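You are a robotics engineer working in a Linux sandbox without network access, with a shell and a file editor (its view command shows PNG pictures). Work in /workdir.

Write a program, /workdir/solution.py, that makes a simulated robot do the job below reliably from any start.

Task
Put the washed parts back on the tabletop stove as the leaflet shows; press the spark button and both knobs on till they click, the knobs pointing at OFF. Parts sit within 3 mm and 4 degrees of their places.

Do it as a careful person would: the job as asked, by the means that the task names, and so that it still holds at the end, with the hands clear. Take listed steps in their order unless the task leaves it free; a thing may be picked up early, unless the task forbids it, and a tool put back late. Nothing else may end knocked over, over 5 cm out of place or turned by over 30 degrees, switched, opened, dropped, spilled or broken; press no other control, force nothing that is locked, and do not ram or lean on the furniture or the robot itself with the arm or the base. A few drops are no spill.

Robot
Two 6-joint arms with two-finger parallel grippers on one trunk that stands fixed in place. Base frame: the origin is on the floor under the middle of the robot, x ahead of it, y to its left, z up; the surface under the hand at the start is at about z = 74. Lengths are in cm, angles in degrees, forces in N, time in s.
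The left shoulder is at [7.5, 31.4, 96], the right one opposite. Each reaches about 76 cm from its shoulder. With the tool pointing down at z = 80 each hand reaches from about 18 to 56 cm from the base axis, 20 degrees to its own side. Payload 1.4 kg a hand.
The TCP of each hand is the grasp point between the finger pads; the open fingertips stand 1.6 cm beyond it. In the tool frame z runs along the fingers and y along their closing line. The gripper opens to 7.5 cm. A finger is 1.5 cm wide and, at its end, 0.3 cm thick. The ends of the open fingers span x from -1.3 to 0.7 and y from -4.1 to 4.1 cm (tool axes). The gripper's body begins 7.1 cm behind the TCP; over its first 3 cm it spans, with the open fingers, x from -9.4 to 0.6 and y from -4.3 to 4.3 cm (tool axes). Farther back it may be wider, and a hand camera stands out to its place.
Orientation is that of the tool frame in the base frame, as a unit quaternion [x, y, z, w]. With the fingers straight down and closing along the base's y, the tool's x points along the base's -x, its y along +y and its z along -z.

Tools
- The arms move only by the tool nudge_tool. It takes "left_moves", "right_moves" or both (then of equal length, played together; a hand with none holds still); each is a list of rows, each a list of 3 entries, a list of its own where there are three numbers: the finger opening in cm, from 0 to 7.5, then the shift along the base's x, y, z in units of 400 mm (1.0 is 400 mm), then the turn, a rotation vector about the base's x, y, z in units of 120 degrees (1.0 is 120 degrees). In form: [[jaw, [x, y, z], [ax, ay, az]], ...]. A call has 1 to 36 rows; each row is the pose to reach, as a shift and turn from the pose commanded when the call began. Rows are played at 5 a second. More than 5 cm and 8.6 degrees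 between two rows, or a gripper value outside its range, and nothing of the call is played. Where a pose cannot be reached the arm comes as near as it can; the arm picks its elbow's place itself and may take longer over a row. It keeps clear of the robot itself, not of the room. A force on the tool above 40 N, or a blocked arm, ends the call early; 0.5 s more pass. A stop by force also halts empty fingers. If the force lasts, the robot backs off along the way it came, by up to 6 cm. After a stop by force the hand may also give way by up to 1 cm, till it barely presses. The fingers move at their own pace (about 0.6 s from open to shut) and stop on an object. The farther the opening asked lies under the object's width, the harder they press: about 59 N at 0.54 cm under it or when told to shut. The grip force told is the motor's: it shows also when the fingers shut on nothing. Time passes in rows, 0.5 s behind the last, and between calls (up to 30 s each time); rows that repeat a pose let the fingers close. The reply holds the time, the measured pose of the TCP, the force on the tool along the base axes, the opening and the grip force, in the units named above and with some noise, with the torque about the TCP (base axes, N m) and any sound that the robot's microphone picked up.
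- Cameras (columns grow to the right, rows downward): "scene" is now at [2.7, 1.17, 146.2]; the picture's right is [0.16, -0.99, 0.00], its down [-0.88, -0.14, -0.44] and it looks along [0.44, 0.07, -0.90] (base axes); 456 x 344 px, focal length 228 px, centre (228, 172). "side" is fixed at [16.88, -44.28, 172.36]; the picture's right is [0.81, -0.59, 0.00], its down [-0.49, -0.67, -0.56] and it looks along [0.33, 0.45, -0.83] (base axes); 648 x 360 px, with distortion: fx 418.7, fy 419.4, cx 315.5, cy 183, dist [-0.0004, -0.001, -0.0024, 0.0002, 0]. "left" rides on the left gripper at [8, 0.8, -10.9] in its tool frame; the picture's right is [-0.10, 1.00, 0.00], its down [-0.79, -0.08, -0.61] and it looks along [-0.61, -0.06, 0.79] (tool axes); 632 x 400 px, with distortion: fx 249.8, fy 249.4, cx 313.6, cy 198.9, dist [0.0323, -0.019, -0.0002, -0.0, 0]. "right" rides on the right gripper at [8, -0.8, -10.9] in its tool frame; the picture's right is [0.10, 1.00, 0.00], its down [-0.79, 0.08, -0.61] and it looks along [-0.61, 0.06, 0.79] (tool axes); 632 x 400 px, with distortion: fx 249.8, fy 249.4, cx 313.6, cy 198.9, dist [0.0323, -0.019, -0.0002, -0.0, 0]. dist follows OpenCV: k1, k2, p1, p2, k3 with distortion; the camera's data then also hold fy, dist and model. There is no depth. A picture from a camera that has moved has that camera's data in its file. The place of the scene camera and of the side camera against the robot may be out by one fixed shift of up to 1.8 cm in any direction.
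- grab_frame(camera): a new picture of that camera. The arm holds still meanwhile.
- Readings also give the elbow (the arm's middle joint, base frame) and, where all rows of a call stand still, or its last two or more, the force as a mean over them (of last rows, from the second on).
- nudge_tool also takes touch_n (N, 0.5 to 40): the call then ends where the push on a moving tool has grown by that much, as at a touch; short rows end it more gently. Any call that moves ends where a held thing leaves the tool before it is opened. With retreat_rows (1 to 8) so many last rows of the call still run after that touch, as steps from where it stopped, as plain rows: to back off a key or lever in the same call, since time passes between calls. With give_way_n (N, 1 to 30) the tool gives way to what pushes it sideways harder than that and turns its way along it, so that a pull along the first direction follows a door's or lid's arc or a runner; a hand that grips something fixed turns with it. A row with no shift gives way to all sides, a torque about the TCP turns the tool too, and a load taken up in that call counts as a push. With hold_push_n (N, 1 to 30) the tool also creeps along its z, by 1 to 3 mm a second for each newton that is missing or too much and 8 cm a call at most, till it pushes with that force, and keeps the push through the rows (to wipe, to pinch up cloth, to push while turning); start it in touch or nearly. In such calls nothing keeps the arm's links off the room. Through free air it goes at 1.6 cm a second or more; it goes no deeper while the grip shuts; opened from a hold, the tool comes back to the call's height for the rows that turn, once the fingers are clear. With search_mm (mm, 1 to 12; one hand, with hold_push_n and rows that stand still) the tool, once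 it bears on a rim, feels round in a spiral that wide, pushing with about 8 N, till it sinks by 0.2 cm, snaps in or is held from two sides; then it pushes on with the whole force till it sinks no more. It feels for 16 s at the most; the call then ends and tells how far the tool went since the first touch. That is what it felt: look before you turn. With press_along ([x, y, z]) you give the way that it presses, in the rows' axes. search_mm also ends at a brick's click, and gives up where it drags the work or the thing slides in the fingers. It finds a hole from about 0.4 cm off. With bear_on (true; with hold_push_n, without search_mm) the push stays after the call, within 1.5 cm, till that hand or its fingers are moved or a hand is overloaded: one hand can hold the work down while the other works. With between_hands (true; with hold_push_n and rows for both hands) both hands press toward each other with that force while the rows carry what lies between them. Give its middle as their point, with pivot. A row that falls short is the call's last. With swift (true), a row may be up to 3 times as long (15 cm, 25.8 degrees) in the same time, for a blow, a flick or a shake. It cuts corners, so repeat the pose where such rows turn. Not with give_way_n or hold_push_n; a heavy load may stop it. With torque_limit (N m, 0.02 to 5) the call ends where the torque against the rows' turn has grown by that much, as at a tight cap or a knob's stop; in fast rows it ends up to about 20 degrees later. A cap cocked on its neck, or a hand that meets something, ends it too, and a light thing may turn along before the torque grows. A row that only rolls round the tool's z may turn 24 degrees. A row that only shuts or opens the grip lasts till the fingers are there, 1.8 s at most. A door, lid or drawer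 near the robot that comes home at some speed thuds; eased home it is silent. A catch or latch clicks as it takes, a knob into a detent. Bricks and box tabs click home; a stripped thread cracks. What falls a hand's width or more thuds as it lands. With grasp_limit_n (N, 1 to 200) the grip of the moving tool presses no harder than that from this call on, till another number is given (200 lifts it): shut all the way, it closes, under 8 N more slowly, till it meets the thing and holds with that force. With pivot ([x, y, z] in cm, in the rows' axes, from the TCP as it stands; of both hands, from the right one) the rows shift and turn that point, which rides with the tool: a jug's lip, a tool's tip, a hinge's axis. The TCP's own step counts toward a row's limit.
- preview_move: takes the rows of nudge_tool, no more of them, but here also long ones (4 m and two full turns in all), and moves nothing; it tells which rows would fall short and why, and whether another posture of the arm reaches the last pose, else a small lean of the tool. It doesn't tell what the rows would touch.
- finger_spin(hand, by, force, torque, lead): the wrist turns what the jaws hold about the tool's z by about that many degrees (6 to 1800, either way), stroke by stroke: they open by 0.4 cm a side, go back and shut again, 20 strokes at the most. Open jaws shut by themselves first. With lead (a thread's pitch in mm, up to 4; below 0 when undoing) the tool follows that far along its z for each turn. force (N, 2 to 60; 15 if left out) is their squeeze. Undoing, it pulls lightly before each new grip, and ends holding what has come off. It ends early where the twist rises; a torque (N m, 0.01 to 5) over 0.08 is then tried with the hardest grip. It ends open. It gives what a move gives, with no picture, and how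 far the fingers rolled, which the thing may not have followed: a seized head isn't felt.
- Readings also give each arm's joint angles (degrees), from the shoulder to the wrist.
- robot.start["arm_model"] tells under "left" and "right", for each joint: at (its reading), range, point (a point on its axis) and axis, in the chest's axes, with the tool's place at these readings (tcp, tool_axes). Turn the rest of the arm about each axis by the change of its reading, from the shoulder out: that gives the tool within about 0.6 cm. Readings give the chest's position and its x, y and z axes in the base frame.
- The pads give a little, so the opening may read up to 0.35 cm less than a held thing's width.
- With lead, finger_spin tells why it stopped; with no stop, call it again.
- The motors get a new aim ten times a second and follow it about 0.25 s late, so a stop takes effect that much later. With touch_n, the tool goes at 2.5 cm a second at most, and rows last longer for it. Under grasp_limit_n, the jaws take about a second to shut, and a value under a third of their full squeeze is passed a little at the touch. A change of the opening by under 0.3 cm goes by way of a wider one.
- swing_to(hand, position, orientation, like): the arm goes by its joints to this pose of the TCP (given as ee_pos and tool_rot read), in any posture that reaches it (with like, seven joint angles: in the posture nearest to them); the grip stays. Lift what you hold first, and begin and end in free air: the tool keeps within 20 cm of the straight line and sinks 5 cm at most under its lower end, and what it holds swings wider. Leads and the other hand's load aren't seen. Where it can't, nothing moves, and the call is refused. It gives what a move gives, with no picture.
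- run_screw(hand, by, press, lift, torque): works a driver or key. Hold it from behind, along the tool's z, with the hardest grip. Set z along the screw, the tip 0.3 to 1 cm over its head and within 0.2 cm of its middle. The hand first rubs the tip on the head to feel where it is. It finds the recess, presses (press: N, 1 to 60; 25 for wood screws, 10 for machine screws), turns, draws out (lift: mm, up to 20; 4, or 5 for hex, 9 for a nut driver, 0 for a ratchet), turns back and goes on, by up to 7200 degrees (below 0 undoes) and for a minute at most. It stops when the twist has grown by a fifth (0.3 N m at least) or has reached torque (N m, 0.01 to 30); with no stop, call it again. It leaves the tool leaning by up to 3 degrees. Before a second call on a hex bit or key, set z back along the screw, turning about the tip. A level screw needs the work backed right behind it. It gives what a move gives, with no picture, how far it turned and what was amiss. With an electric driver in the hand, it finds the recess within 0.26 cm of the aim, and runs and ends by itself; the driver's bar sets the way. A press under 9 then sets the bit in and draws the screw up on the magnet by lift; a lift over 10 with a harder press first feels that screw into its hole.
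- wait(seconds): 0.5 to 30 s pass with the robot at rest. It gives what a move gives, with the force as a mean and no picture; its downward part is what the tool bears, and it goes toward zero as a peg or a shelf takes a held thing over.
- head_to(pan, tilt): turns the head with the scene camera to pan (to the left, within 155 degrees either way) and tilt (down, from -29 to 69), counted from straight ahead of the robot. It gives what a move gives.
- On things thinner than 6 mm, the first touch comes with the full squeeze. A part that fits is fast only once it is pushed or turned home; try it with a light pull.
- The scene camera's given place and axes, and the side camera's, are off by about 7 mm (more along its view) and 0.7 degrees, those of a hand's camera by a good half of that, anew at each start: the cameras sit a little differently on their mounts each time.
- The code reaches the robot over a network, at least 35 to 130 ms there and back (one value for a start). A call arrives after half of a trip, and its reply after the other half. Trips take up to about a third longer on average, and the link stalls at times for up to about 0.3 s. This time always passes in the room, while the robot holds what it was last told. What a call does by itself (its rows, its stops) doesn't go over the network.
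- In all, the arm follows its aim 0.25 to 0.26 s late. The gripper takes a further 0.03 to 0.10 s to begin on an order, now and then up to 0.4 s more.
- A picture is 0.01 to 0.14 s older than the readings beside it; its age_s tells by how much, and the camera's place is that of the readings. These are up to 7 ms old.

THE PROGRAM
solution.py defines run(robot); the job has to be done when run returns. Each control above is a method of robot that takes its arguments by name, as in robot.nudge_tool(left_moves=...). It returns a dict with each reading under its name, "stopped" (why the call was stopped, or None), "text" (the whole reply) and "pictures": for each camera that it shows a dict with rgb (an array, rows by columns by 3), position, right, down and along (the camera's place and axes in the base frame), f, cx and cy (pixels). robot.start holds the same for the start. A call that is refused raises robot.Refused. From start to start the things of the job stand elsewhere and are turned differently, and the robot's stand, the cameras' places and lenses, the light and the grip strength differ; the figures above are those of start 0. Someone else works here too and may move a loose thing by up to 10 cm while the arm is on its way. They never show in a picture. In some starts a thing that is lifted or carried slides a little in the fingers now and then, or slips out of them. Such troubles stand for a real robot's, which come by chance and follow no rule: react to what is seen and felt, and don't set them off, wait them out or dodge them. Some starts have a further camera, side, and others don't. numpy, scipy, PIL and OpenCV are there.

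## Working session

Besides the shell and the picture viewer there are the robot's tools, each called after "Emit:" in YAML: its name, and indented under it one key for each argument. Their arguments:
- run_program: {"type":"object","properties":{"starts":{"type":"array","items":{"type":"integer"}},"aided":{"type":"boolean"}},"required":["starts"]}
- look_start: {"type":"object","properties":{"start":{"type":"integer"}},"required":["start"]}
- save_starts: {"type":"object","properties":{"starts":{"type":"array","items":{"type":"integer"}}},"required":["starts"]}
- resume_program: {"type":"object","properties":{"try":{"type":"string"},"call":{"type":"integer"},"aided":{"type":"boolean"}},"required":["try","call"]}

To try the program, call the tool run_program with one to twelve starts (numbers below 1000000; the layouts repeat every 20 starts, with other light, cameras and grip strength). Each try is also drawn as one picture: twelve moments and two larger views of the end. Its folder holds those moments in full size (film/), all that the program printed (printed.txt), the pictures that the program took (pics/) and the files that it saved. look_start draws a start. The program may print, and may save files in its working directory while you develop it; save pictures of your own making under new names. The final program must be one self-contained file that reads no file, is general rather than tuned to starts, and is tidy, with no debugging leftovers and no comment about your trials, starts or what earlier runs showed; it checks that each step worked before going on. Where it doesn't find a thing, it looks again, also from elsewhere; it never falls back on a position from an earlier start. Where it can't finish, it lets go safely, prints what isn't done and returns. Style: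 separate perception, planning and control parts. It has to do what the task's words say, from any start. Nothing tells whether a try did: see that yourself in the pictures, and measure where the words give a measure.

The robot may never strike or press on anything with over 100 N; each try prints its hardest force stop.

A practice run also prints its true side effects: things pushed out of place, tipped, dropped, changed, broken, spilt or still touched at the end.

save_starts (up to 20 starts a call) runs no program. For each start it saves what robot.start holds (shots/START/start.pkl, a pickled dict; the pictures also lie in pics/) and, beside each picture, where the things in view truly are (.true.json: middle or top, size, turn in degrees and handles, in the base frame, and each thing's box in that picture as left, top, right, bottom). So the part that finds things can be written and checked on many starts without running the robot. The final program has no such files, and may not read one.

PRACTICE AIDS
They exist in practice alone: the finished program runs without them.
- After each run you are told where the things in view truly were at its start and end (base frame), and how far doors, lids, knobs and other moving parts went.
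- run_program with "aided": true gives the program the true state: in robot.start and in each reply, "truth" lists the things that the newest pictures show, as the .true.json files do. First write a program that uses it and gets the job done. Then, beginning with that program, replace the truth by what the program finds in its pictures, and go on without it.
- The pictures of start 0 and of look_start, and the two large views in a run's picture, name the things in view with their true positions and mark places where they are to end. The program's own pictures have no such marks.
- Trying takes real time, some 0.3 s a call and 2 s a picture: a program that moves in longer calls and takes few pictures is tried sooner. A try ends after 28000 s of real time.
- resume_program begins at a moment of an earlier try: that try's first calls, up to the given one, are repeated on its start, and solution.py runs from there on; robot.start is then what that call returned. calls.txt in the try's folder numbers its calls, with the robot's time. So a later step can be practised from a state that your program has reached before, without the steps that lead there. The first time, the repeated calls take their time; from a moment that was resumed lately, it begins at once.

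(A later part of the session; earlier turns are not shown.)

```bash
cd /workdir && cat src/d_arm.py src/e_vision.py
```

```text
# ======================================================================================
# Model of an arm: its kinematics, and how far the hand truly is from its readings
# ======================================================================================

HANDS = ('left', 'right')
SHOULDER = {'left': np.array([6.0, 30.0, 96.0]), 'right': np.array([6.0, -30.0, 96.0])}
UPPER_ARM, FOREARM, FOREARM_BEND = 26.4, np.hypot(6.0, 24.5), np.arctan2(6.0, 24.5)
WRIST = np.array([-4.4, 0.0, -16.63])    # in the tool's frame
JOINT_RANGE = np.array([[-148, 148], [-88, 118], [2, 163], [-88, 88], [2, 178], [-118, 118]])
BASE_FRONT, BASE_TOP, CHEST_FRONT = 16.0, 86.5, 11.3    # the arm keeps its hand out of these
HAND_CORNERS = np.array(box((-8.4, 0.7), (-6.4, 6.4), (-7.2,)) + box((0.7,), (-6.4, 6.4), (-5.3,))
                        + box((0.6,), (-4.0, 4.0), (1.6,)) + box((8.9,), (-2.4, 2.4), (-10.2,))
                        + box((10.2,), (-2.4, 2.4), (-12.0,)))


class Posture:
    """The joints that put the tool at a pose, or at each pose of an array."""

    def __init__(self, hand, T):
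        x, z = T[..., :3, 0], T[..., :3, 2]
        wrist = T[..., :3, :3] @ WRIST + T[..., :3, 3]
        away = wrist - SHOULDER[hand]
        out = unit(away * [1, 1, 0])
        across = np.cross(UP, out)
        link = unit(z - dot(z, across)[..., None] * across)
        bend_axis = np.cross(across, link) * -1
        shoulder, knuckle = SHOULDER[hand] + 2.0 * out, wrist - 7.4 * link
        far, high = dot(knuckle - shoulder, out), (knuckle - shoulder)[..., 2]
        span = np.hypot(far, high)
        fold = np.arccos(np.clip((span ** 2 - UPPER_ARM ** 2 - FOREARM ** 2) / (2 * UPPER_ARM * FOREARM), -1, 1))
        lift = np.arctan2(far, high) - np.arctan2(FOREARM * np.sin(fold), UPPER_ARM + FOREARM * np.cos(fold))
        pitch = np.arctan2(dot(link, out), link[..., 2]) % (2 * np.pi)
        elbow = shoulder + UPPER_ARM * (np.sin(lift)[..., None] * out + np.cos(lift)[..., None] * UP)
        self.T, self.out = T, out
        self.joints = np.degrees(np.stack([
            np.arctan2(out[..., 1], out[..., 0]), lift, fold + FOREARM_BEND,
            pitch - lift - fold - FOREARM_BEND, np.arccos(-dot(z, across)),
            np.arctan2(dot(x, np.cross(bend_axis, z)), -dot(x, bend_axis))], -1))
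        self.slack = UPPER_ARM + FOREARM - span
        self.hinges = [(SHOULDER[hand], UP), (shoulder, across), (elbow, across), (knuckle, across),
                       (wrist, bend_axis), (wrist, z)]

    @cached_property
    def leeway(self):
        """Degrees to the nearest end of a joint's range; 1 cm to the robot's body counts as 3."""
        x, _, z = np.moveaxis(self.T[..., :3, :3] @ HAND_CORNERS.T + self.T[..., :3, 3:], -2, 0)
        to_body = np.minimum(np.maximum(x - BASE_FRONT, z - BASE_TOP), x - CHEST_FRONT).min(-1)
        to_ends = np.minimum(self.joints - JOINT_RANGE[:, 0], JOINT_RANGE[:, 1] - self.joints).min(-1)
        return np.minimum(to_ends, 3 * to_body)

    def possible(self, leeway, slack):
        return (self.leeway > leeway) & (self.slack > slack)


class ArmError:
    """A Kalman filter on what parts the true pose of a hand from its reading.

    Its state holds, six numbers each: the joints' zero errors, the place of the arm, the place
    of the tool on the wrist, the joints' play, their sag, and a rest that fades as the hand moves.
    """

    REST = spread(0.12, 0.06)

    def __init__(self, hand):
        self.hand = hand
        self.state = np.r_[np.zeros(6), 0, -0.01, 0, 0, 0, 0, 0, 0.003, 0, 0.04, 0, -0.2,
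                           -0.085, -0.025, 0, 0, -0.05, -0.01, 0, 0, 0, 0.06, 0.05, 0.07, np.zeros(6)]
        self.covariance = np.diag(np.r_[
            1.0, 1.0, 1.0, 3.0, 3.0, 3.0, spread((0.3, 0.2, 1.2), (1.4, 1.4, 0.4)), spread(0.15, 0.07),
            [0.03] * 6, 0, 0.005, 0.005, 0.04, 0.04, 0.04, self.REST] ** 2)
        self.play = np.zeros(6)
        self.reading = None

    def follow(self, reading):
        """Take note of the hand's newest reading."""
        if self.reading is not None:
            before, now = (Posture(self.hand, T).joints for T in (self.reading, reading))
            self.play = np.clip(self.play + (now - before) / 0.15, -1, 1)
            step = displacement(reading, self.reading)
            self.unsettle(np.linalg.norm(step[3:]) / 25 + np.linalg.norm(step[:3]))
        self.reading = reading

    def unsettle(self, amount):
        keep = np.r_[np.ones(30), np.full(6, np.exp(-amount))]
        self.state = self.state * keep
        self.covariance = self.covariance * np.outer(keep, keep)
        self.covariance[30:, 30:] += np.diag((1 - keep[30:] ** 2) * self.REST ** 2)

    def allow_for_flex(self):
        """The arm bears on something and may be bent by it."""
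        self.covariance[30:, 30:] += np.diag(spread(0.8, 0.35) ** 2)

    def design(self, T):
        """How each number of the state displaces a hand that reads T."""
        tcp, hinges = T[..., :3, 3], Posture(self.hand, T).hinges
        weight_at = 0.6 * hinges[-1][0] + 0.4 * tcp
        joints, moments = np.zeros(T.shape[:-2] + (6, 6)), np.zeros(T.shape[:-2] + (1, 6))
        for i, (point, axis) in enumerate(hinges):
            joints[..., :3, i], joints[..., 3:, i] = np.radians(axis), np.radians(np.cross(axis, tcp - point))
            moments[..., 0, i] = dot(np.cross(UP, weight_at - point), axis)
        rest, tool = np.eye(6) + 0 * joints, 0 * joints
        base = rest.copy()
        base[..., 3:, :3] = np.cross((tcp - [40, 5, 80])[..., None, :], np.eye(3))
        tool[..., :3, :3] = tool[..., 3:, 3:] = T[..., :3, :3]
        return np.concatenate([joints, base, tool, joints * self.play, joints * moments, rest], -1)

    def true_pose(self):
        return displaced(self.reading, self.design(self.reading) @ self.state)

    def uncertainty(self):
        design = self.design(self.reading)
        return design @ self.covariance @ design.T

    def reading_for(self, T):
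        reading = T
        for _ in range(3):
            reading = displaced(T, -self.design(reading) @ self.state)
        return reading

    def learn(self, found, information):
        """Take in a fit of the true pose that had true_pose() and uncertainty() as its prior."""
        design, before = self.design(self.reading), self.uncertainty()
        gain = self.covariance @ design.T @ np.linalg.inv(before)
        after = np.linalg.inv(np.linalg.inv(before) + information)
        self.state = self.state + gain @ (displacement(found, self.reading) - design @ self.state)
        self.covariance = self.covariance - gain @ (before - after) @ gain.T


# ======================================================================================
# Perception: pictures, and fitting shapes to their edges
# ======================================================================================

class View:
    """A picture with its lens, the camera's best known pose and what hides things in it."""

    def __init__(self, picture):
        self.picture, self.rgb = picture, picture['rgb']
        self.height, self.width = self.rgb.shape[:2]
        self.focal = np.array([picture['f'], picture.get('fy', picture['f'])])
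        self.centre = np.array([picture['cx'], picture['cy']])
        self.distortion = np.array(picture.get('dist', np.zeros(5)), float)
        axes = np.c_[picture['right'], picture['down'], picture['along']]
        self.stated = pose(Rotation.from_matrix(axes).as_matrix(), picture['position'])
        self.camera = self.stated
        self.screens = []    # (shape, pose in the camera's frame): the gripper

    @cached_property
    def light(self):
        """The picture in linear light, in which blur leaves an edge in its place."""
        return (255 * np.linspace(0, 1, 256) ** 2.2).astype(np.float32)[self.rgb]

    def greenness(self):
        """The same view in grey, light where green outweighs red."""
        red, green, _ = cv2.split(cv2.GaussianBlur(self.rgb.astype(np.float32), (0, 0), 0.6))
        grey = np.clip(120 + 500 * (green - red) / (green + red + 40), 90, 160).astype(np.uint8)
        view = View({**self.picture, 'rgb': np.dstack([grey] * 3)})
        view.camera, view.screens = self.camera, self.screens
        return view

    def pixels(self, points):
        """Pixels of points given in the camera's frame."""
        xy = points[..., :2] / np.maximum(points[..., 2:], 0.5)
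        k1, k2, p1, p2, _ = self.distortion
        x, y = xy[..., 0], xy[..., 1]
        r2 = np.minimum(x * x + y * y, 2.6)
        gain = 1 + r2 * (k1 + k2 * r2)
        bent = np.stack([x * gain + 2 * p1 * x * y + p2 * (r2 + 2 * x * x),
                         y * gain + 2 * p2 * x * y + p1 * (r2 + 2 * y * y)], -1)
        return bent * self.focal + self.centre

    def project(self, points):
        return self.pixels(carry(inverse(self.camera), points))

    def inside(self, pixels, border=3):
        return ((pixels > border) & (pixels < [self.width - 1 - border, self.height - 1 - border])).all(-1)

    def sample(self, pixels):
        maps = pixels.astype(np.float32).reshape(len(pixels), -1, 2)
        values = cv2.remap(self.light, maps, None, cv2.INTER_CUBIC, borderMode=cv2.BORDER_REPLICATE)
        return np.maximum(values, 0).reshape(pixels.shape[:-1] + (3,))

    def open_to(self, points, others=()):
        """Which points (camera frame) are in the picture and hidden by nothing."""
        free = self.inside(self.pixels(points)) & (points[:, 2] > 1)
        for shape, T in [*self.screens, *others]:
            if free.any():
                back = inverse(T)
                free[free] = ~shape.blocks(carry(back, points[free]), back[:3, 3])
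        return free

    def colour(self, points, others=()):
        """The median colour at these points (base frame); not a number if most of them are hidden."""
        to_camera = inverse(self.camera)
        points = carry(to_camera, points)
        free = self.open_to(points, [(shape, to_camera @ T) for shape, T in others])
        if free.mean() < 0.4:
            return np.full(3, np.nan)
        return np.median((self.sample(self.pixels(points[free])) / 255) ** (1 / 2.2), axis=0) + 0.03

    def edges_of(self, shape, T, others=()):
        """Visible edges of a shape at pose T in the camera's frame."""
        edges = shape.facing(inverse(T)[:3, 3])
        return edges.only(self.open_to(carry(T, edges.points), others))

    def trace(self, edges, T):
        """Pixels of edge points, outward normals there, and pixels of edge for each point."""
        points = carry(T, edges.points)
        pixels = self.pixels(points)
        along = (self.pixels(points + 0.01 * edges.tangent @ T[:3, :3].T) - pixels) / 0.01
        out = self.pixels(points + 0.01 * edges.outward @ T[:3, :3].T) - pixels
        normal = unit(along)[:, ::-1] * [1, -1]
        normal *= np.where((normal * out).sum(1) < 0, -1, 1)[:, None]
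        return pixels, normal, np.linalg.norm(along, axis=1) * edges.length

    def contrast(self, pixels, normal, tone, offsets):
        """Edge strength at evenly spaced offsets along the normals: absolute and relative."""
        step = offsets[1] - offsets[0]
        half = max(1, round(0.7 / step))
        wide = np.r_[offsets[0] + step * np.arange(-half, 0), offsets,
                     offsets[-1] + step * np.arange(1, half + 1)]
        line = pixels[:, None] + wide[:, None] * normal[:, None]
        aside = 1.2 * (normal[:, ::-1] * [1, -1])[:, None]
        colour = (self.sample(line) + self.sample(line + aside) + self.sample(line - aside)) / 3
        change = (colour[:, 2 * half:] - colour[:, :-2 * half]) / (2 * half * step)
        grey = change.mean(2)
        hue = change - grey[..., None]
        strength = np.sqrt(np.where(grey * tone[:, None] > 0, 0.25 * grey, grey) ** 2 + 2 * dot(hue, hue))
        return strength, strength / (2.2 * (colour[:, half:-half].mean(2) + 3.5))

    def match(self, pixels, normal, tone, reach):
        """Offset of the picture's edge from each point along its normal, and its clarity.

        A slope that goes on for 3 pixels on both sides is the border of a shadow and doesn't count.
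        """
        step = 0.5 if reach < 5 else 1.0
        far, wide = round(3 / step), np.arange(-reach - 3, reach + 3 + step / 2, step)
        strength, relative = self.contrast(pixels, normal, tone, wide)
        offsets = wide[far:-far]
        far_before, before, here, after, far_after = (strength[:, far + i:len(wide) - far + i]
                                                      for i in (-far, -1, 0, 1, far))
        sharpness = np.clip((0.7 - np.minimum(far_before, far_after) / (here + 1e-6)) / 0.3, 0, 1)
        clarity = np.where((here >= before) & (here > after), sharpness * clearness(relative[:, far:-far]), 0)
        merit = clarity * here ** 0.3 * np.exp(-0.7 * (offsets / reach) ** 2)
        at = np.arange(len(pixels)), merit.argmax(1)
        bend = np.minimum(before[at] - 2 * here[at] + after[at], -1e-6)
        fine = np.clip(0.5 * (before[at] - after[at]) / bend, -0.5, 0.5)
        return offsets[at[1]] + step * fine, clarity[at]

    @cached_property
    def edge_map(self):
        """For each pixel: its edge as a doubled angle, scaled by clearness, and the grey slope."""
        smooth = cv2.GaussianBlur(self.rgb.astype(np.float32), (0, 0), 1.2)
        gx, gy = (cv2.Sobel(smooth, -1, *order) / 8 for order in ((1, 0), (0, 1)))
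        grey_x, grey_y = gx.mean(2), gy.mean(2)
        gx, gy = (np.dstack([grey, 1.4 * (g - grey[..., None])]) for g, grey in ((gx, grey_x), (gy, grey_y)))
        doubled = np.dstack([dot(gx, gx) - dot(gy, gy), 2 * dot(gx, gy)])
        relative = np.linalg.norm(doubled, axis=2) ** 0.5 / (smooth.mean(2) + 30)
        return np.dstack([unit(doubled) * clearness(1.3 * relative)[..., None], grey_x, grey_y]).astype(np.float32)

    def agreement(self, pixels, normal, tone):
        """From 0 to 1: how well the picture bears out edges at these pixels (trials x points)."""
        found = cv2.remap(self.edge_map, pixels.astype(np.float32), None, cv2.INTER_NEAREST)
        nx, ny = normal.T.astype(np.float32)
        aligned = np.maximum(found[..., 0] * (nx * nx - ny * ny) + found[..., 1] * (2 * nx * ny), 0)
        return np.where((found[..., 2] * nx + found[..., 3] * ny) * tone > 0, 0.2 * aligned, aligned)

    def find_mark(self, T, mark, others=()):
        """The middle of a printed mark (x, y, half sizes) on the plane z = 0 of frame T."""
        x, y, half_x, half_y = mark
        xs, ys = np.meshgrid(x + np.linspace(-half_x, half_x, 24), y + np.linspace(-half_y, half_y, 56),
                             indexing='ij')
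        grid = carry(T, np.stack([xs, ys, np.zeros_like(xs)], -1))
        if not self.open_to(grid[[0, 12, -1]][:, [0, 14, 28, 42, -1]].reshape(-1, 3), others).all():
            return None
        patch = self.sample(self.pixels(grid))[..., 1]
        paper = np.linspace(patch[:2].mean(0), patch[-2:].mean(0), 24)
        ink = np.clip(1 - patch / (paper + 1), 0, 1)
        if ink.max() < 0.22 or ink[:, [0, -1]].max() > 0.35 * ink.max():
            return None
        ink = np.clip(ink - 0.1 * ink.max(), 0, None)
        return self.pixels((grid * ink[..., None]).sum((0, 1)) / ink.sum())


def clearness(relative):
    """From 0 for grain to 1 for a plain edge."""
    return relative ** 2 / (relative ** 2 + 0.03 ** 2)


@dataclass
class Fit:
    pose: np.ndarray          # of the shape, in the base frame
    covariance: np.ndarray    # of that pose, as for displaced()
    information: np.ndarray   # what the picture alone tells about it
    support: float            # share of the visible edges that the picture bears out
    seen: float               # pixels of visible edge


def fit_pose(view, bodies, guess, sigma, reaches=(6, 4, 2.5, 2, 2), others=(), start=None):
    """Fit rigidly joined bodies [(shape, pose in the joint frame)] to the picture.

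    `guess` is the expected pose of the joint frame, `sigma` its spread (or covariance), and
    `others` are further (shape, pose) in the base frame that may stand in the way.
    """
    prior = np.linalg.inv(sigma) if np.ndim(sigma) == 2 else np.diag(np.asarray(sigma) ** -2.0)
    to_camera = inverse(view.camera)
    screens = [(shape, to_camera @ T) for shape, T in others]
    T = guess if start is None else start
    information, support, seen = np.zeros((6, 6)), 0.0, 0.0
    for reach in reaches:
        rows = measure_edges(view, bodies, to_camera @ T, screens, reach)
        if rows is None:
            return Fit(T, np.linalg.inv(prior), np.zeros((6, 6)), 0.0, 0.0)
        points, normal, target, weight, clarity = rows
        for _ in range(3):
            world = carry(T, points)
            pixels = view.project(world)
            miss = ((target - pixels) * normal).sum(1)
            slope = np.stack([((view.project(world + 0.01 * axis) - pixels) * normal).sum(1) / 0.01
                              for axis in np.eye(3)], 1)
            J = np.c_[np.cross(world - T[:3, 3], slope), slope]
            inlier = 1 / (1 + (miss / max(0.6, 0.35 * reach)) ** 2) ** 2
            w = weight * clarity * inlier / 0.5 ** 2
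            information = J.T @ (J * w[:, None])
            T = displaced(T, np.linalg.solve(information + prior,
                                             J.T @ (w * miss) - prior @ displacement(T, guess)))
        seen = 8 * weight.sum()
        support = (weight * clarity / (1 + (miss / 1.2) ** 4)).sum() / weight.sum()
    return Fit(T, np.linalg.inv(information + prior), information, float(support), float(seen))


def measure_edges(view, bodies, T, screens, reach):
    """Where the picture shows the bodies' edges and marks; T and screens in the camera's frame."""
    placed = [(shape, T @ local) for shape, local in bodies]
    rows = []
    for i, (shape, local) in enumerate(bodies):
        others = placed[:i] + placed[i + 1:] + screens
        edges = view.edges_of(shape, placed[i][1], others)
        if len(edges.points):
            pixels, normal, extent = view.trace(edges, placed[i][1])
            offset, clarity = view.match(pixels, normal, edges.tone, reach)
            rows.append((carry(local, edges.points), normal, pixels + offset[:, None] * normal,
                         edges.weight * np.minimum(extent / 8, 1), clarity))
        for mark in shape.marks if reach < 5 else ():
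            found = view.find_mark(placed[i][1], mark, others)
            if found is not None:
                rows.append((carry(local, [[*mark[:2], 0]] * 2), np.eye(2), np.array([found] * 2),
                             np.full(2, 3.0), np.ones(2)))
    return [np.concatenate(column) for column in zip(*rows)] if rows else None


def outline_of(view, bodies, T, others, count):
    """Some visible edge points of bodies at T: in their joint frame, with normals and tones."""
    to_camera = inverse(view.camera)
    placed = [(shape, to_camera @ T @ local) for shape, local in bodies]
    screens = [(shape, to_camera @ where) for shape, where in others]
    rows = []
    for i, (shape, local) in enumerate(bodies):
        edges = view.edges_of(shape, placed[i][1], placed[:i] + placed[i + 1:] + screens)
        _, normal, extent = view.trace(edges, placed[i][1])
        rows.append((carry(local, edges.points), normal, edges.tone, edges.weight * extent))
    points, normal, tone, weight = (np.concatenate(column) for column in zip(*rows))
    if weight.sum() < 12:
        return None
    chosen = np.searchsorted(np.cumsum(weight), (np.arange(count) + 0.5) / count * weight.sum())
    return points[chosen], normal[chosen], tone[chosen]


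def search_pose(view, bodies, guess, sigma, others=(), tries=3):
    """Like fit_pose(), for a guess that may be out by many pixels."""
    covariance = sigma if np.ndim(sigma) == 2 else np.diag(np.asarray(sigma) ** 2)
    outline = outline_of(view, bodies, guess, others, 120)
    if outline is None:
        return fit_pose(view, bodies, guess, covariance, others=others)
    points, normal, tone = outline
    random = np.random.default_rng(0)
    root, to_camera = np.linalg.cholesky(covariance), inverse(view.camera)

    def rate(draws):
        steps = draws @ root.T
        turns = to_camera[:3, :3] @ Rotation.from_rotvec(steps[:, :3]).as_matrix() @ guess[:3, :3]
        seen = points @ turns.transpose(0, 2, 1) + carry(to_camera, guess[:3, 3] + steps[:, 3:])[:, None]
        pixels = view.pixels(seen.astype(np.float32))
        return view.agreement(pixels, normal, tone).mean(1) - 0.004 * dot(draws, draws), pixels

    draws = 1.3 * random.normal(size=(3000, 6))
    for width in (0.4, 0.15):
        best = draws[np.argsort(-rate(draws)[0])[:30]]
        draws = np.vstack([best, np.repeat(best, 40, 0) + width * random.normal(size=(1200, 6))])
    merit, pixels = rate(draws)
    fits = []
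    while len(fits) < tries and merit.max() > 0 and not any(fit.support > 0.85 for fit in fits):
        i = merit.argmax()
        merit[np.linalg.norm(pixels - pixels[i], axis=2).mean(1) < 3] = 0
        fits.append(fit_pose(view, bodies, guess, covariance, (6, 4, 2.5, 2, 2), others,
                             displaced(guess, root @ draws[i])))
    fits.append(fit_pose(view, bodies, guess, covariance, others=others))
    return max(fits, key=lambda fit: fit.support * min(fit.seen / 30, 1))
```

```bash
cd /workdir && cat src/f1_scene.py src/f2_search.py
```

```text
# ======================================================================================
# Perception: where the things and the hands are
# ======================================================================================

class Mishap(Exception):
    """A step did not go as planned."""


class Slip(Mishap):
    """The held part has left the fingers."""


class Doubt(Mishap):
    """A part may not be what it was taken for."""

    def __init__(self, part, message):
        super().__init__(message)
        self.part = part


class NotFound(Mishap):
    """A part has been looked for all over, in vain."""


class StoveLost(Mishap):
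    """A picture does not show the stove where it should."""


@dataclass(eq=False)
class Part:
    kind: Kind
    pose: np.ndarray
    covariance: np.ndarray
    merit: float = 1.0     # of the sighting that told what it is
    checked: bool = False  # by a second look
    place: Place = None    # once it is seen to sit there


class Scene:
    """The things on the table, as far as they have been seen."""

    def __init__(self):
        self.stove, self.leaflets, self.boards, self.parts = None, [], [], []
        self.approached = None    # the place to which a part is on its way

    def landmarks(self, but=None):
        return [(STOVE, self.stove)] + [(p.kind.shape, p.pose) for p in self.parts if p.place and p is not but]

    def things(self, but=None):
        return [(STOVE, self.stove)] + [(p.kind.shape, p.pose) for p in self.parts if p is not but]

    def fixtures(self):
        return [(STOVE, self.stove)] + [(LEAFLET, T) for T in self.leaflets] + [(BOARD, T) for T in self.boards]

    def obstacles(self, but=None):
        return self.fixtures() + self.things(but)[1:]

    def goal(self, place):
        return self.stove @ place.local

    def open_places(self):
        return [place for place in PLACES if not any(p.place is place for p in self.parts)]

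    def covered(self, place):
        """Whether a later part sits over this place."""
        return any(gap_between(later.local, place.local) < 1 and later not in self.open_places()
                   for later in PLACES[PLACES.index(place) + 1:])

    def move_stove(self, motion):
        self.stove = motion @ self.stove
        for part in self.parts:
            if part.place:
                part.pose = motion @ part.pose

    def loose(self, kind):
        return [p for p in self.parts if p.kind is kind and not p.place]

    def missing(self):
        return [kind for kind in KINDS
                if sum(p.kind is kind for p in self.parts) < sum(place.kind is kind for place in PLACES)]

    def admit(self, new):
        """Take in a sighted part, unless better sightings leave no room for it."""
        def clash(part):
            small, large = sorted([part.kind.radius, new.kind.radius])
            return gap_between(part.pose, new.pose) < large < 2.7 * small

        rivals = [p for p in self.parts if clash(p)]
        if new.kind not in self.missing() and not any(p.kind is new.kind for p in rivals):
            rivals.append(min(self.parts, key=lambda p: (p.kind is not new.kind, bool(p.place), p.merit)))
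        if all(p.merit < new.merit and not p.place for p in rivals):
            self.parts = [p for p in self.parts if p not in rivals] + [new]

    def resting(self, kind, point):
        """The pose and its covariance of a part that stands on what lies under this point."""
        def outside(T, half):
            return (np.abs(carry(inverse(T), point)[:2]) - half).max()

        off_board = min([outside(T, BOARD_HALF) for T in self.boards], default=0.0)
        if outside(self.stove, STOVE_HALF) < 0:
            height, lean, rise = STOVE_TOP, 8.0, 0.6
        elif -0.7 < off_board < kind.radius + 0.7:
            height, lean, rise = (TABLE + BOARD_TOP) / 2, min(20 / kind.radius, 9.0), 0.3
        else:
            height, lean, rise = BOARD_TOP if off_board < 0 else TABLE, 0.7, 0.2
        return upright(*point[:2], height), kind.doubt(lean, (0.4, 0.4, rise))

    def track(self, part, view, doubt, upset, fresh):
        """Update a part from a picture; False if it isn't there.

        `doubt` is added to the part's covariance, or the greater `upset` if that fits the picture far better.
        A part that was seen just before (`fresh`) is less readily taken to be upset or gone.
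        """
        bodies, others = [(part.kind.shape, pose())], self.things(part)
        lead, least = (0.3, 0.45) if fresh else (0.12, 0.53)
        fit = search_pose(view, bodies, part.pose, part.covariance + doubt, others)
        if fit.support + lead < 0.97:
            wide = search_pose(view, bodies, part.pose, part.covariance + upset, others)
            fit = wide if wide.support > fit.support + lead else fit
        if fit.support < least or fit.seen < 20:
            return False
        spin = 0 if part.kind.period else yaw_of(inverse(part.pose) @ fit.pose)
        part.pose, part.covariance = fit.pose @ upright(0, 0, 0, -spin), fit.covariance
        return True


class Hand:
    """What is known of one hand: where it is, how its camera sits and what it holds."""

    SLIDE = (4, 11, 4), (0.7, 0.25, 0.7)    # turn and shift of a part that slides, in the tool's axes

    def __init__(self, name, reply, picture):
        self.name, self.error = name, ArmError(name)
        self.note(reply)
        self.lens = View(picture)
        self.stated_mount = inverse(self.error.reading) @ self.lens.stated
        self.mount, self.mount_doubt = self.stated_mount, np.diag(spread(0.4, 0.4) ** 2)
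        self.aim, self.jaw = self.error.reading, FULL_OPENING    # where the last order would bring it on average
        self.part, self.hold = None, None    # the part in its fingers, and its pose in the tool's frame
        self.sees_stove = False              # in its newest picture
        self.balked = []                     # poses that it has lately failed to reach

    @property
    def tool(self):
        return self.error.true_pose()

    def note(self, reply):
        rotation = Rotation.from_quat(reply[f'{self.name}_tool_rot']).as_matrix()
        self.error.follow(pose(rotation, reply[f'{self.name}_ee_pos']))
        self.width = reply[f'{self.name}_grip_width']

    def calibrate(self, picture):
        """Find how the camera sits from where it shows the empty fingers."""
        view = View(picture)
        view.camera = self.mount
        fit = search_pose(view, [(finger_outline(self.name, self.width), pose())], pose(), self.mount_doubt)
        if fit.support > 0.6:
            self.mount = inverse(fit.pose) @ self.mount
            self.mount_doubt = fit.covariance + np.diag(spread(0.05, 0.02) ** 2)
        return fit.support > 0.6

    def view(self, picture):
        view = View(picture)
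        self.error.follow(view.stated @ inverse(self.stated_mount))
        view.camera = self.tool @ self.mount
        view.screens = [(gripper_shape(self.name, self.width), inverse(self.mount))]
        return view

    def window(self, points):
        """Which points (camera frame) are well inside the picture and clear of the open gripper."""
        rays = grid(np.arange(-80, 81), np.arange(-80, 81), [50.0])
        free = self.lens.inside(self.lens.pixels(rays))
        free &= ~gripper_shape(self.name, FULL_OPENING).blocks(carry(self.mount, rays), self.mount[:3, 3])
        free = cv2.erode(free.reshape(161, 161).astype(np.uint8), np.ones((7, 7)))
        cells = np.clip(50 * points[..., :2] / np.maximum(points[..., 2:], 1e-3) + 80.5, 0, 160).astype(int)
        return free[cells[..., 0], cells[..., 1]]

    def locate(self, view, scene):
        """Correct the hand's pose by what the picture shows of the stove; False if it doesn't show it."""
        tool, held = self.tool, [(self.part.kind.shape, self.tool @ self.hold)] if self.part else []
        frame = pose(position=tool[:3, 3])
        bodies = [(shape, inverse(frame) @ T) for shape, T in scene.landmarks(self.part)]
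        fit = search_pose(view, bodies, frame, self.error.uncertainty(), held)
        plain = fit.seen > 1200
        if plain and fit.support < 0.6:
            self.error.allow_for_flex()
            fit = search_pose(view, bodies, frame, self.error.uncertainty(), held)
        if fit.support < (0.57 if plain else 0.73) or fit.seen < 100:
            return False
        self.error.learn(frame @ inverse(fit.pose) @ tool, fit.information)
        view.camera = self.tool @ self.mount
        return True

    def looseness(self, hold, turn_deg, shift_cm):
        """The covariance of a held part's pose if it turns and slides this much between the pads."""
        axes = self.tool[:3, :3]
        effect = np.kron(np.eye(2), axes)
        effect[3:, :3] = np.cross(axes.T, axes @ hold[:3, 3]).T
        return effect @ np.diag(spread(turn_deg, shift_cm) ** 2) @ effect.T

    def measure_hold(self, view, scene, turn_deg, shift_cm, fresh):
        """Update the held part's pose from a picture; False if it isn't seen in the fingers."""
        part, carried = self.part, self.tool @ self.hold
        axes = np.kron(np.eye(2), carried[:3, :3] @ part.pose[:3, :3].T)
        part.pose, part.covariance = carried, axes @ part.covariance @ axes.T
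        doubt, upset = self.looseness(self.hold, turn_deg, shift_cm), self.looseness(self.hold, *self.SLIDE)
        found = scene.track(part, view, doubt, upset, fresh) or self.find_swung(view, scene)
        self.hold = inverse(self.tool) @ part.pose
        return found

    def find_swung(self, view, scene):
        """Look for the held part where it hangs if it has swung far round between the pads."""
        part, pads = self.part, pose(position=(0, 0, 0.8))
        holds = [pads @ pose(turn(1, swing)) @ inverse(pads) @ self.hold for swing in (-55, -28, 28, 55)]
        fits = [search_pose(view, [(part.kind.shape, pose())], self.tool @ hold, self.looseness(hold, *self.SLIDE),
                            scene.things(part)) for hold in holds]
        for fit in sorted(fits, key=lambda fit: -fit.support):
            if fit.support > 0.7 and fit.seen > 60:
                part.pose, part.covariance = fit.pose, fit.covariance
                return True
        return False


# ======================================================================================
# Perception: finding things whose place is not known
# ======================================================================================

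def scan(view, shape, T, offsets, others=(), count=48):
    """How well the picture bears out the shape at T when it is shifted by each of the offsets."""
    outline = outline_of(view, [(shape, pose())], T, others, count)
    if outline is None:
        return np.zeros(len(offsets))
    points, normal, tone = outline
    to_camera = inverse(view.camera)
    seen = carry(to_camera @ T, points) + (offsets @ to_camera[:3, :3].T)[:, None]
    return view.agreement(view.pixels(seen.astype(np.float32)), normal, tone).mean(1)


def find_large(view, shape, guess, half, sigma, others=()):
    """Fit a large thing that stands within `half` (x, y) of the guess, turned by up to 24 degrees."""
    offsets = grid(*(steps(-h, h, 1.0) for h in half), [0.0])
    trials = [pose(turn(2, yaw) @ guess[:3, :3], guess[:3, 3]) for yaw in range(-24, 25, 3)]
    scores = np.array([scan(view, shape, T, offsets, others, 100) for T in trials])
    i, j = np.unravel_index(scores.argmax(), scores.shape)
    return search_pose(view, [(shape, pose())], shifted(trials[i], offsets[j]), sigma, others)


def find_stove(view):
    """The stove's pose from the head's picture, whose camera is corrected to see it level."""
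    fit = find_large(view, STOVE, upright(45, 5, STOVE_TOP), (22, 35), spread((0.7, 0.7, 2), 1.2))
    if fit.support < 0.6:
        return None
    stove = upright(*fit.pose[:2, 3], STOVE_TOP, yaw_of(fit.pose))
    view.camera = stove @ inverse(fit.pose) @ view.camera
    return stove


def find_boards(view, stove):
    """The draining boards on either side of the stove."""
    green, sigma = view.greenness(), spread((0.3, 0.3, 2), (1, 1, 0.2))
    fits = [find_large(green, BOARD, stove @ upright(0, side * 35, BOARD_TOP - STOVE_TOP), (10, 10), sigma,
                       [(STOVE, stove)]) for side in (1, -1)]
    return [upright(*fit.pose[:2, 3], BOARD_TOP, yaw_of(fit.pose)) for fit in fits if fit.support > 0.45]


def find_leaflets(view, stove):
    """The leaflet, which leans back on its stand behind the stove."""
    guess = stove @ upright(27, 0, TABLE - STOVE_TOP) @ pose(turn(1, -58)) @ upright(15, 0, 0)
    fit = find_large(view, LEAFLET, guess, (10, 14), spread((0.5, 2, 2), (1, 1, 0.5)), [(STOVE, stove)])
    return [fit.pose] if fit.support > 0.6 else []


class Coverage:
    """Tiles on the table and on the stove's top, and how much each of them needs a look."""

    TILE = STOVE_HALF / [2, 3]

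    def __init__(self, stove):
        local = grid(np.arange(-3, 5) + 0.5, np.arange(-10, 10) + 0.5) * self.TILE
        on_stove = (np.abs(local) < STOVE_HALF).all(1)
        self.tiles = carry(stove, np.c_[local, np.where(on_stove, 0, (TABLE + BOARD_TOP) / 2 - STOVE_TOP)])
        beside = (np.abs(local[:, 1]) > 10) & (np.abs(local[:, 1]) < 52) & (local[:, 0] < 27)
        self.need = np.where(beside & ~on_stove, 1.0, 0.2)
        self.cameras = []    # of the looks so far

    def expect(self, points, radius):
        """Something may have come to lie within the radius of one of these points."""
        distance = np.linalg.norm(self.tiles[:, None, :2] - np.reshape(points, (-1, 3))[:, :2], axis=2).min(1)
        self.need = np.maximum(self.need, 0.1 + 2 / (1 + (distance / radius) ** 4))
        self.cameras = []

    def note(self, camera, quality):
        self.need *= 1 - 0.85 * quality
        self.cameras.append(camera)


def has_colour(view, kind, T, others):
    paint = kind.paint
    face = view.colour(carry(T, circle(*paint.face)), others)
    if not all(low <= ratio <= high for ratio, (low, high) in zip(face[1:] / face[:-1], paint.colour)):
        return False
    return not face.mean() > paint.shade * view.colour(carry(T, circle(kind.radius + 1.2, 0)), others).mean()


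def has_spot(view, kind, T, others):
    paint = kind.paint
    if paint.contrast is None:
        return True
    spot, face = (view.colour(carry(T, points), others).mean() for points in ([paint.spot], circle(*paint.face)))
    return paint.contrast[0] < spot / face < paint.contrast[1]


def candidates(view, kind, tiles):
    """The points on these tiles where the picture suggests the outline of a part of this kind."""
    offsets = grid(*(steps(-side / 2, side / 2, 0.4) for side in Coverage.TILE), [0.0])
    scores = np.concatenate([scan(view, kind.foot or kind.shape, pose(position=tile), offsets) for tile in tiles])
    points = (tiles[:, None] + offsets).reshape(-1, 3)
    for _ in range(15):
        best = scores.argmax()
        if scores[best] < 0.45:
            break
        yield points[best]
        scores[np.linalg.norm(points - points[best], axis=1) < kind.radius] = 0


def guesses(view, scene, kind, tiles):
    """Poses, with their covariances, at which a part of this kind may stand."""
    eye = view.camera[:3, 3]
    for point in candidates(view, kind, tiles):
        guess, covariance = scene.resting(kind, point)
        guess[:3, 3] = eye + (point - eye) * (guess[2, 3] - eye[2]) / (point[2] - eye[2])
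        yield guess, covariance
    if scene.approached and scene.approached.kind is kind and kind in scene.missing():
        guess, covariance = raised(scene.goal(scene.approached), 0.4), kind.doubt(10, (1.0, 1.0, 0.5))
        yield search_pose(view, [(kind.shape, pose())], guess, covariance, scene.landmarks()).pose, covariance


def fit_parts(view, kind, guess, covariance, others):
    """The parts of this kind, however turned, that the picture may show near the guess."""
    if not has_colour(view, kind, guess, others):
        return
    if kind.period:
        offsets, covariance[2, 2] = grid(*[steps(-0.5, 0.5, 0.17)] * 2, [0.0]), np.radians(9) ** 2
        trials = [guess @ upright(0, 0, 0, yaw) for yaw in np.arange(0, kind.period, 6 if kind.radius > 4 else 10)]
        guess = max(trials, key=lambda T: scan(view, kind.shape, T, offsets, count=100).max())
    elif not has_spot(view, kind, guess, others):
        return
    for yaw in range(0, kind.period or 1, 180):
        fit = search_pose(view, [(kind.shape, pose())], guess @ upright(0, 0, 0, yaw), covariance, others, tries=1)
        if fit.support > 0.64 and fit.seen > 25 and all(test(view, kind, fit.pose, others)
                                                        for test in (has_colour, has_spot)):
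            edges = kind.shape.facing(carry(inverse(fit.pose), view.camera[:3, 3]))
            shown = view.open_to(carry(inverse(view.camera) @ fit.pose, edges.points),
                                 [(shape, inverse(view.camera) @ T) for shape, T in others]).mean()
            if shown > 0.55:
                yield Part(kind, fit.pose, fit.covariance, fit.support * shown * (fit.seen / kind.radius) ** 0.1)


def has_gone(view, part, others):
    """Whether the picture plainly shows the spot where a loose part was, but not the part."""
    to_camera = inverse(view.camera)
    around = carry(to_camera @ part.pose, circle(part.kind.radius + 0.5, 0.5))
    if (np.linalg.norm(around, axis=1).max() > 40
            or not view.open_to(around, [(shape, to_camera @ T) for shape, T in others]).all()):
        return False
    offsets = grid(*[steps(-1.0, 1.0, 0.2)] * 2, [0.0])
    scores = scan(view, part.kind.foot or part.kind.shape, part.pose, offsets, others)
    return scores.max() < 0.4 or not has_colour(view, part.kind, shifted(part.pose, offsets[scores.argmax()]), others)


def find_parts(view, scene, kinds, tiles):
    """Add to the scene the parts of these kinds that the picture shows on the tiles."""
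    others = scene.landmarks() + [(LEAFLET, T) for T in scene.leaflets]
    for kind in kinds:
        for guess, covariance in guesses(view, scene, kind, tiles):
            for part in fit_parts(view, kind, guess, covariance, others):
                scene.admit(part)
```

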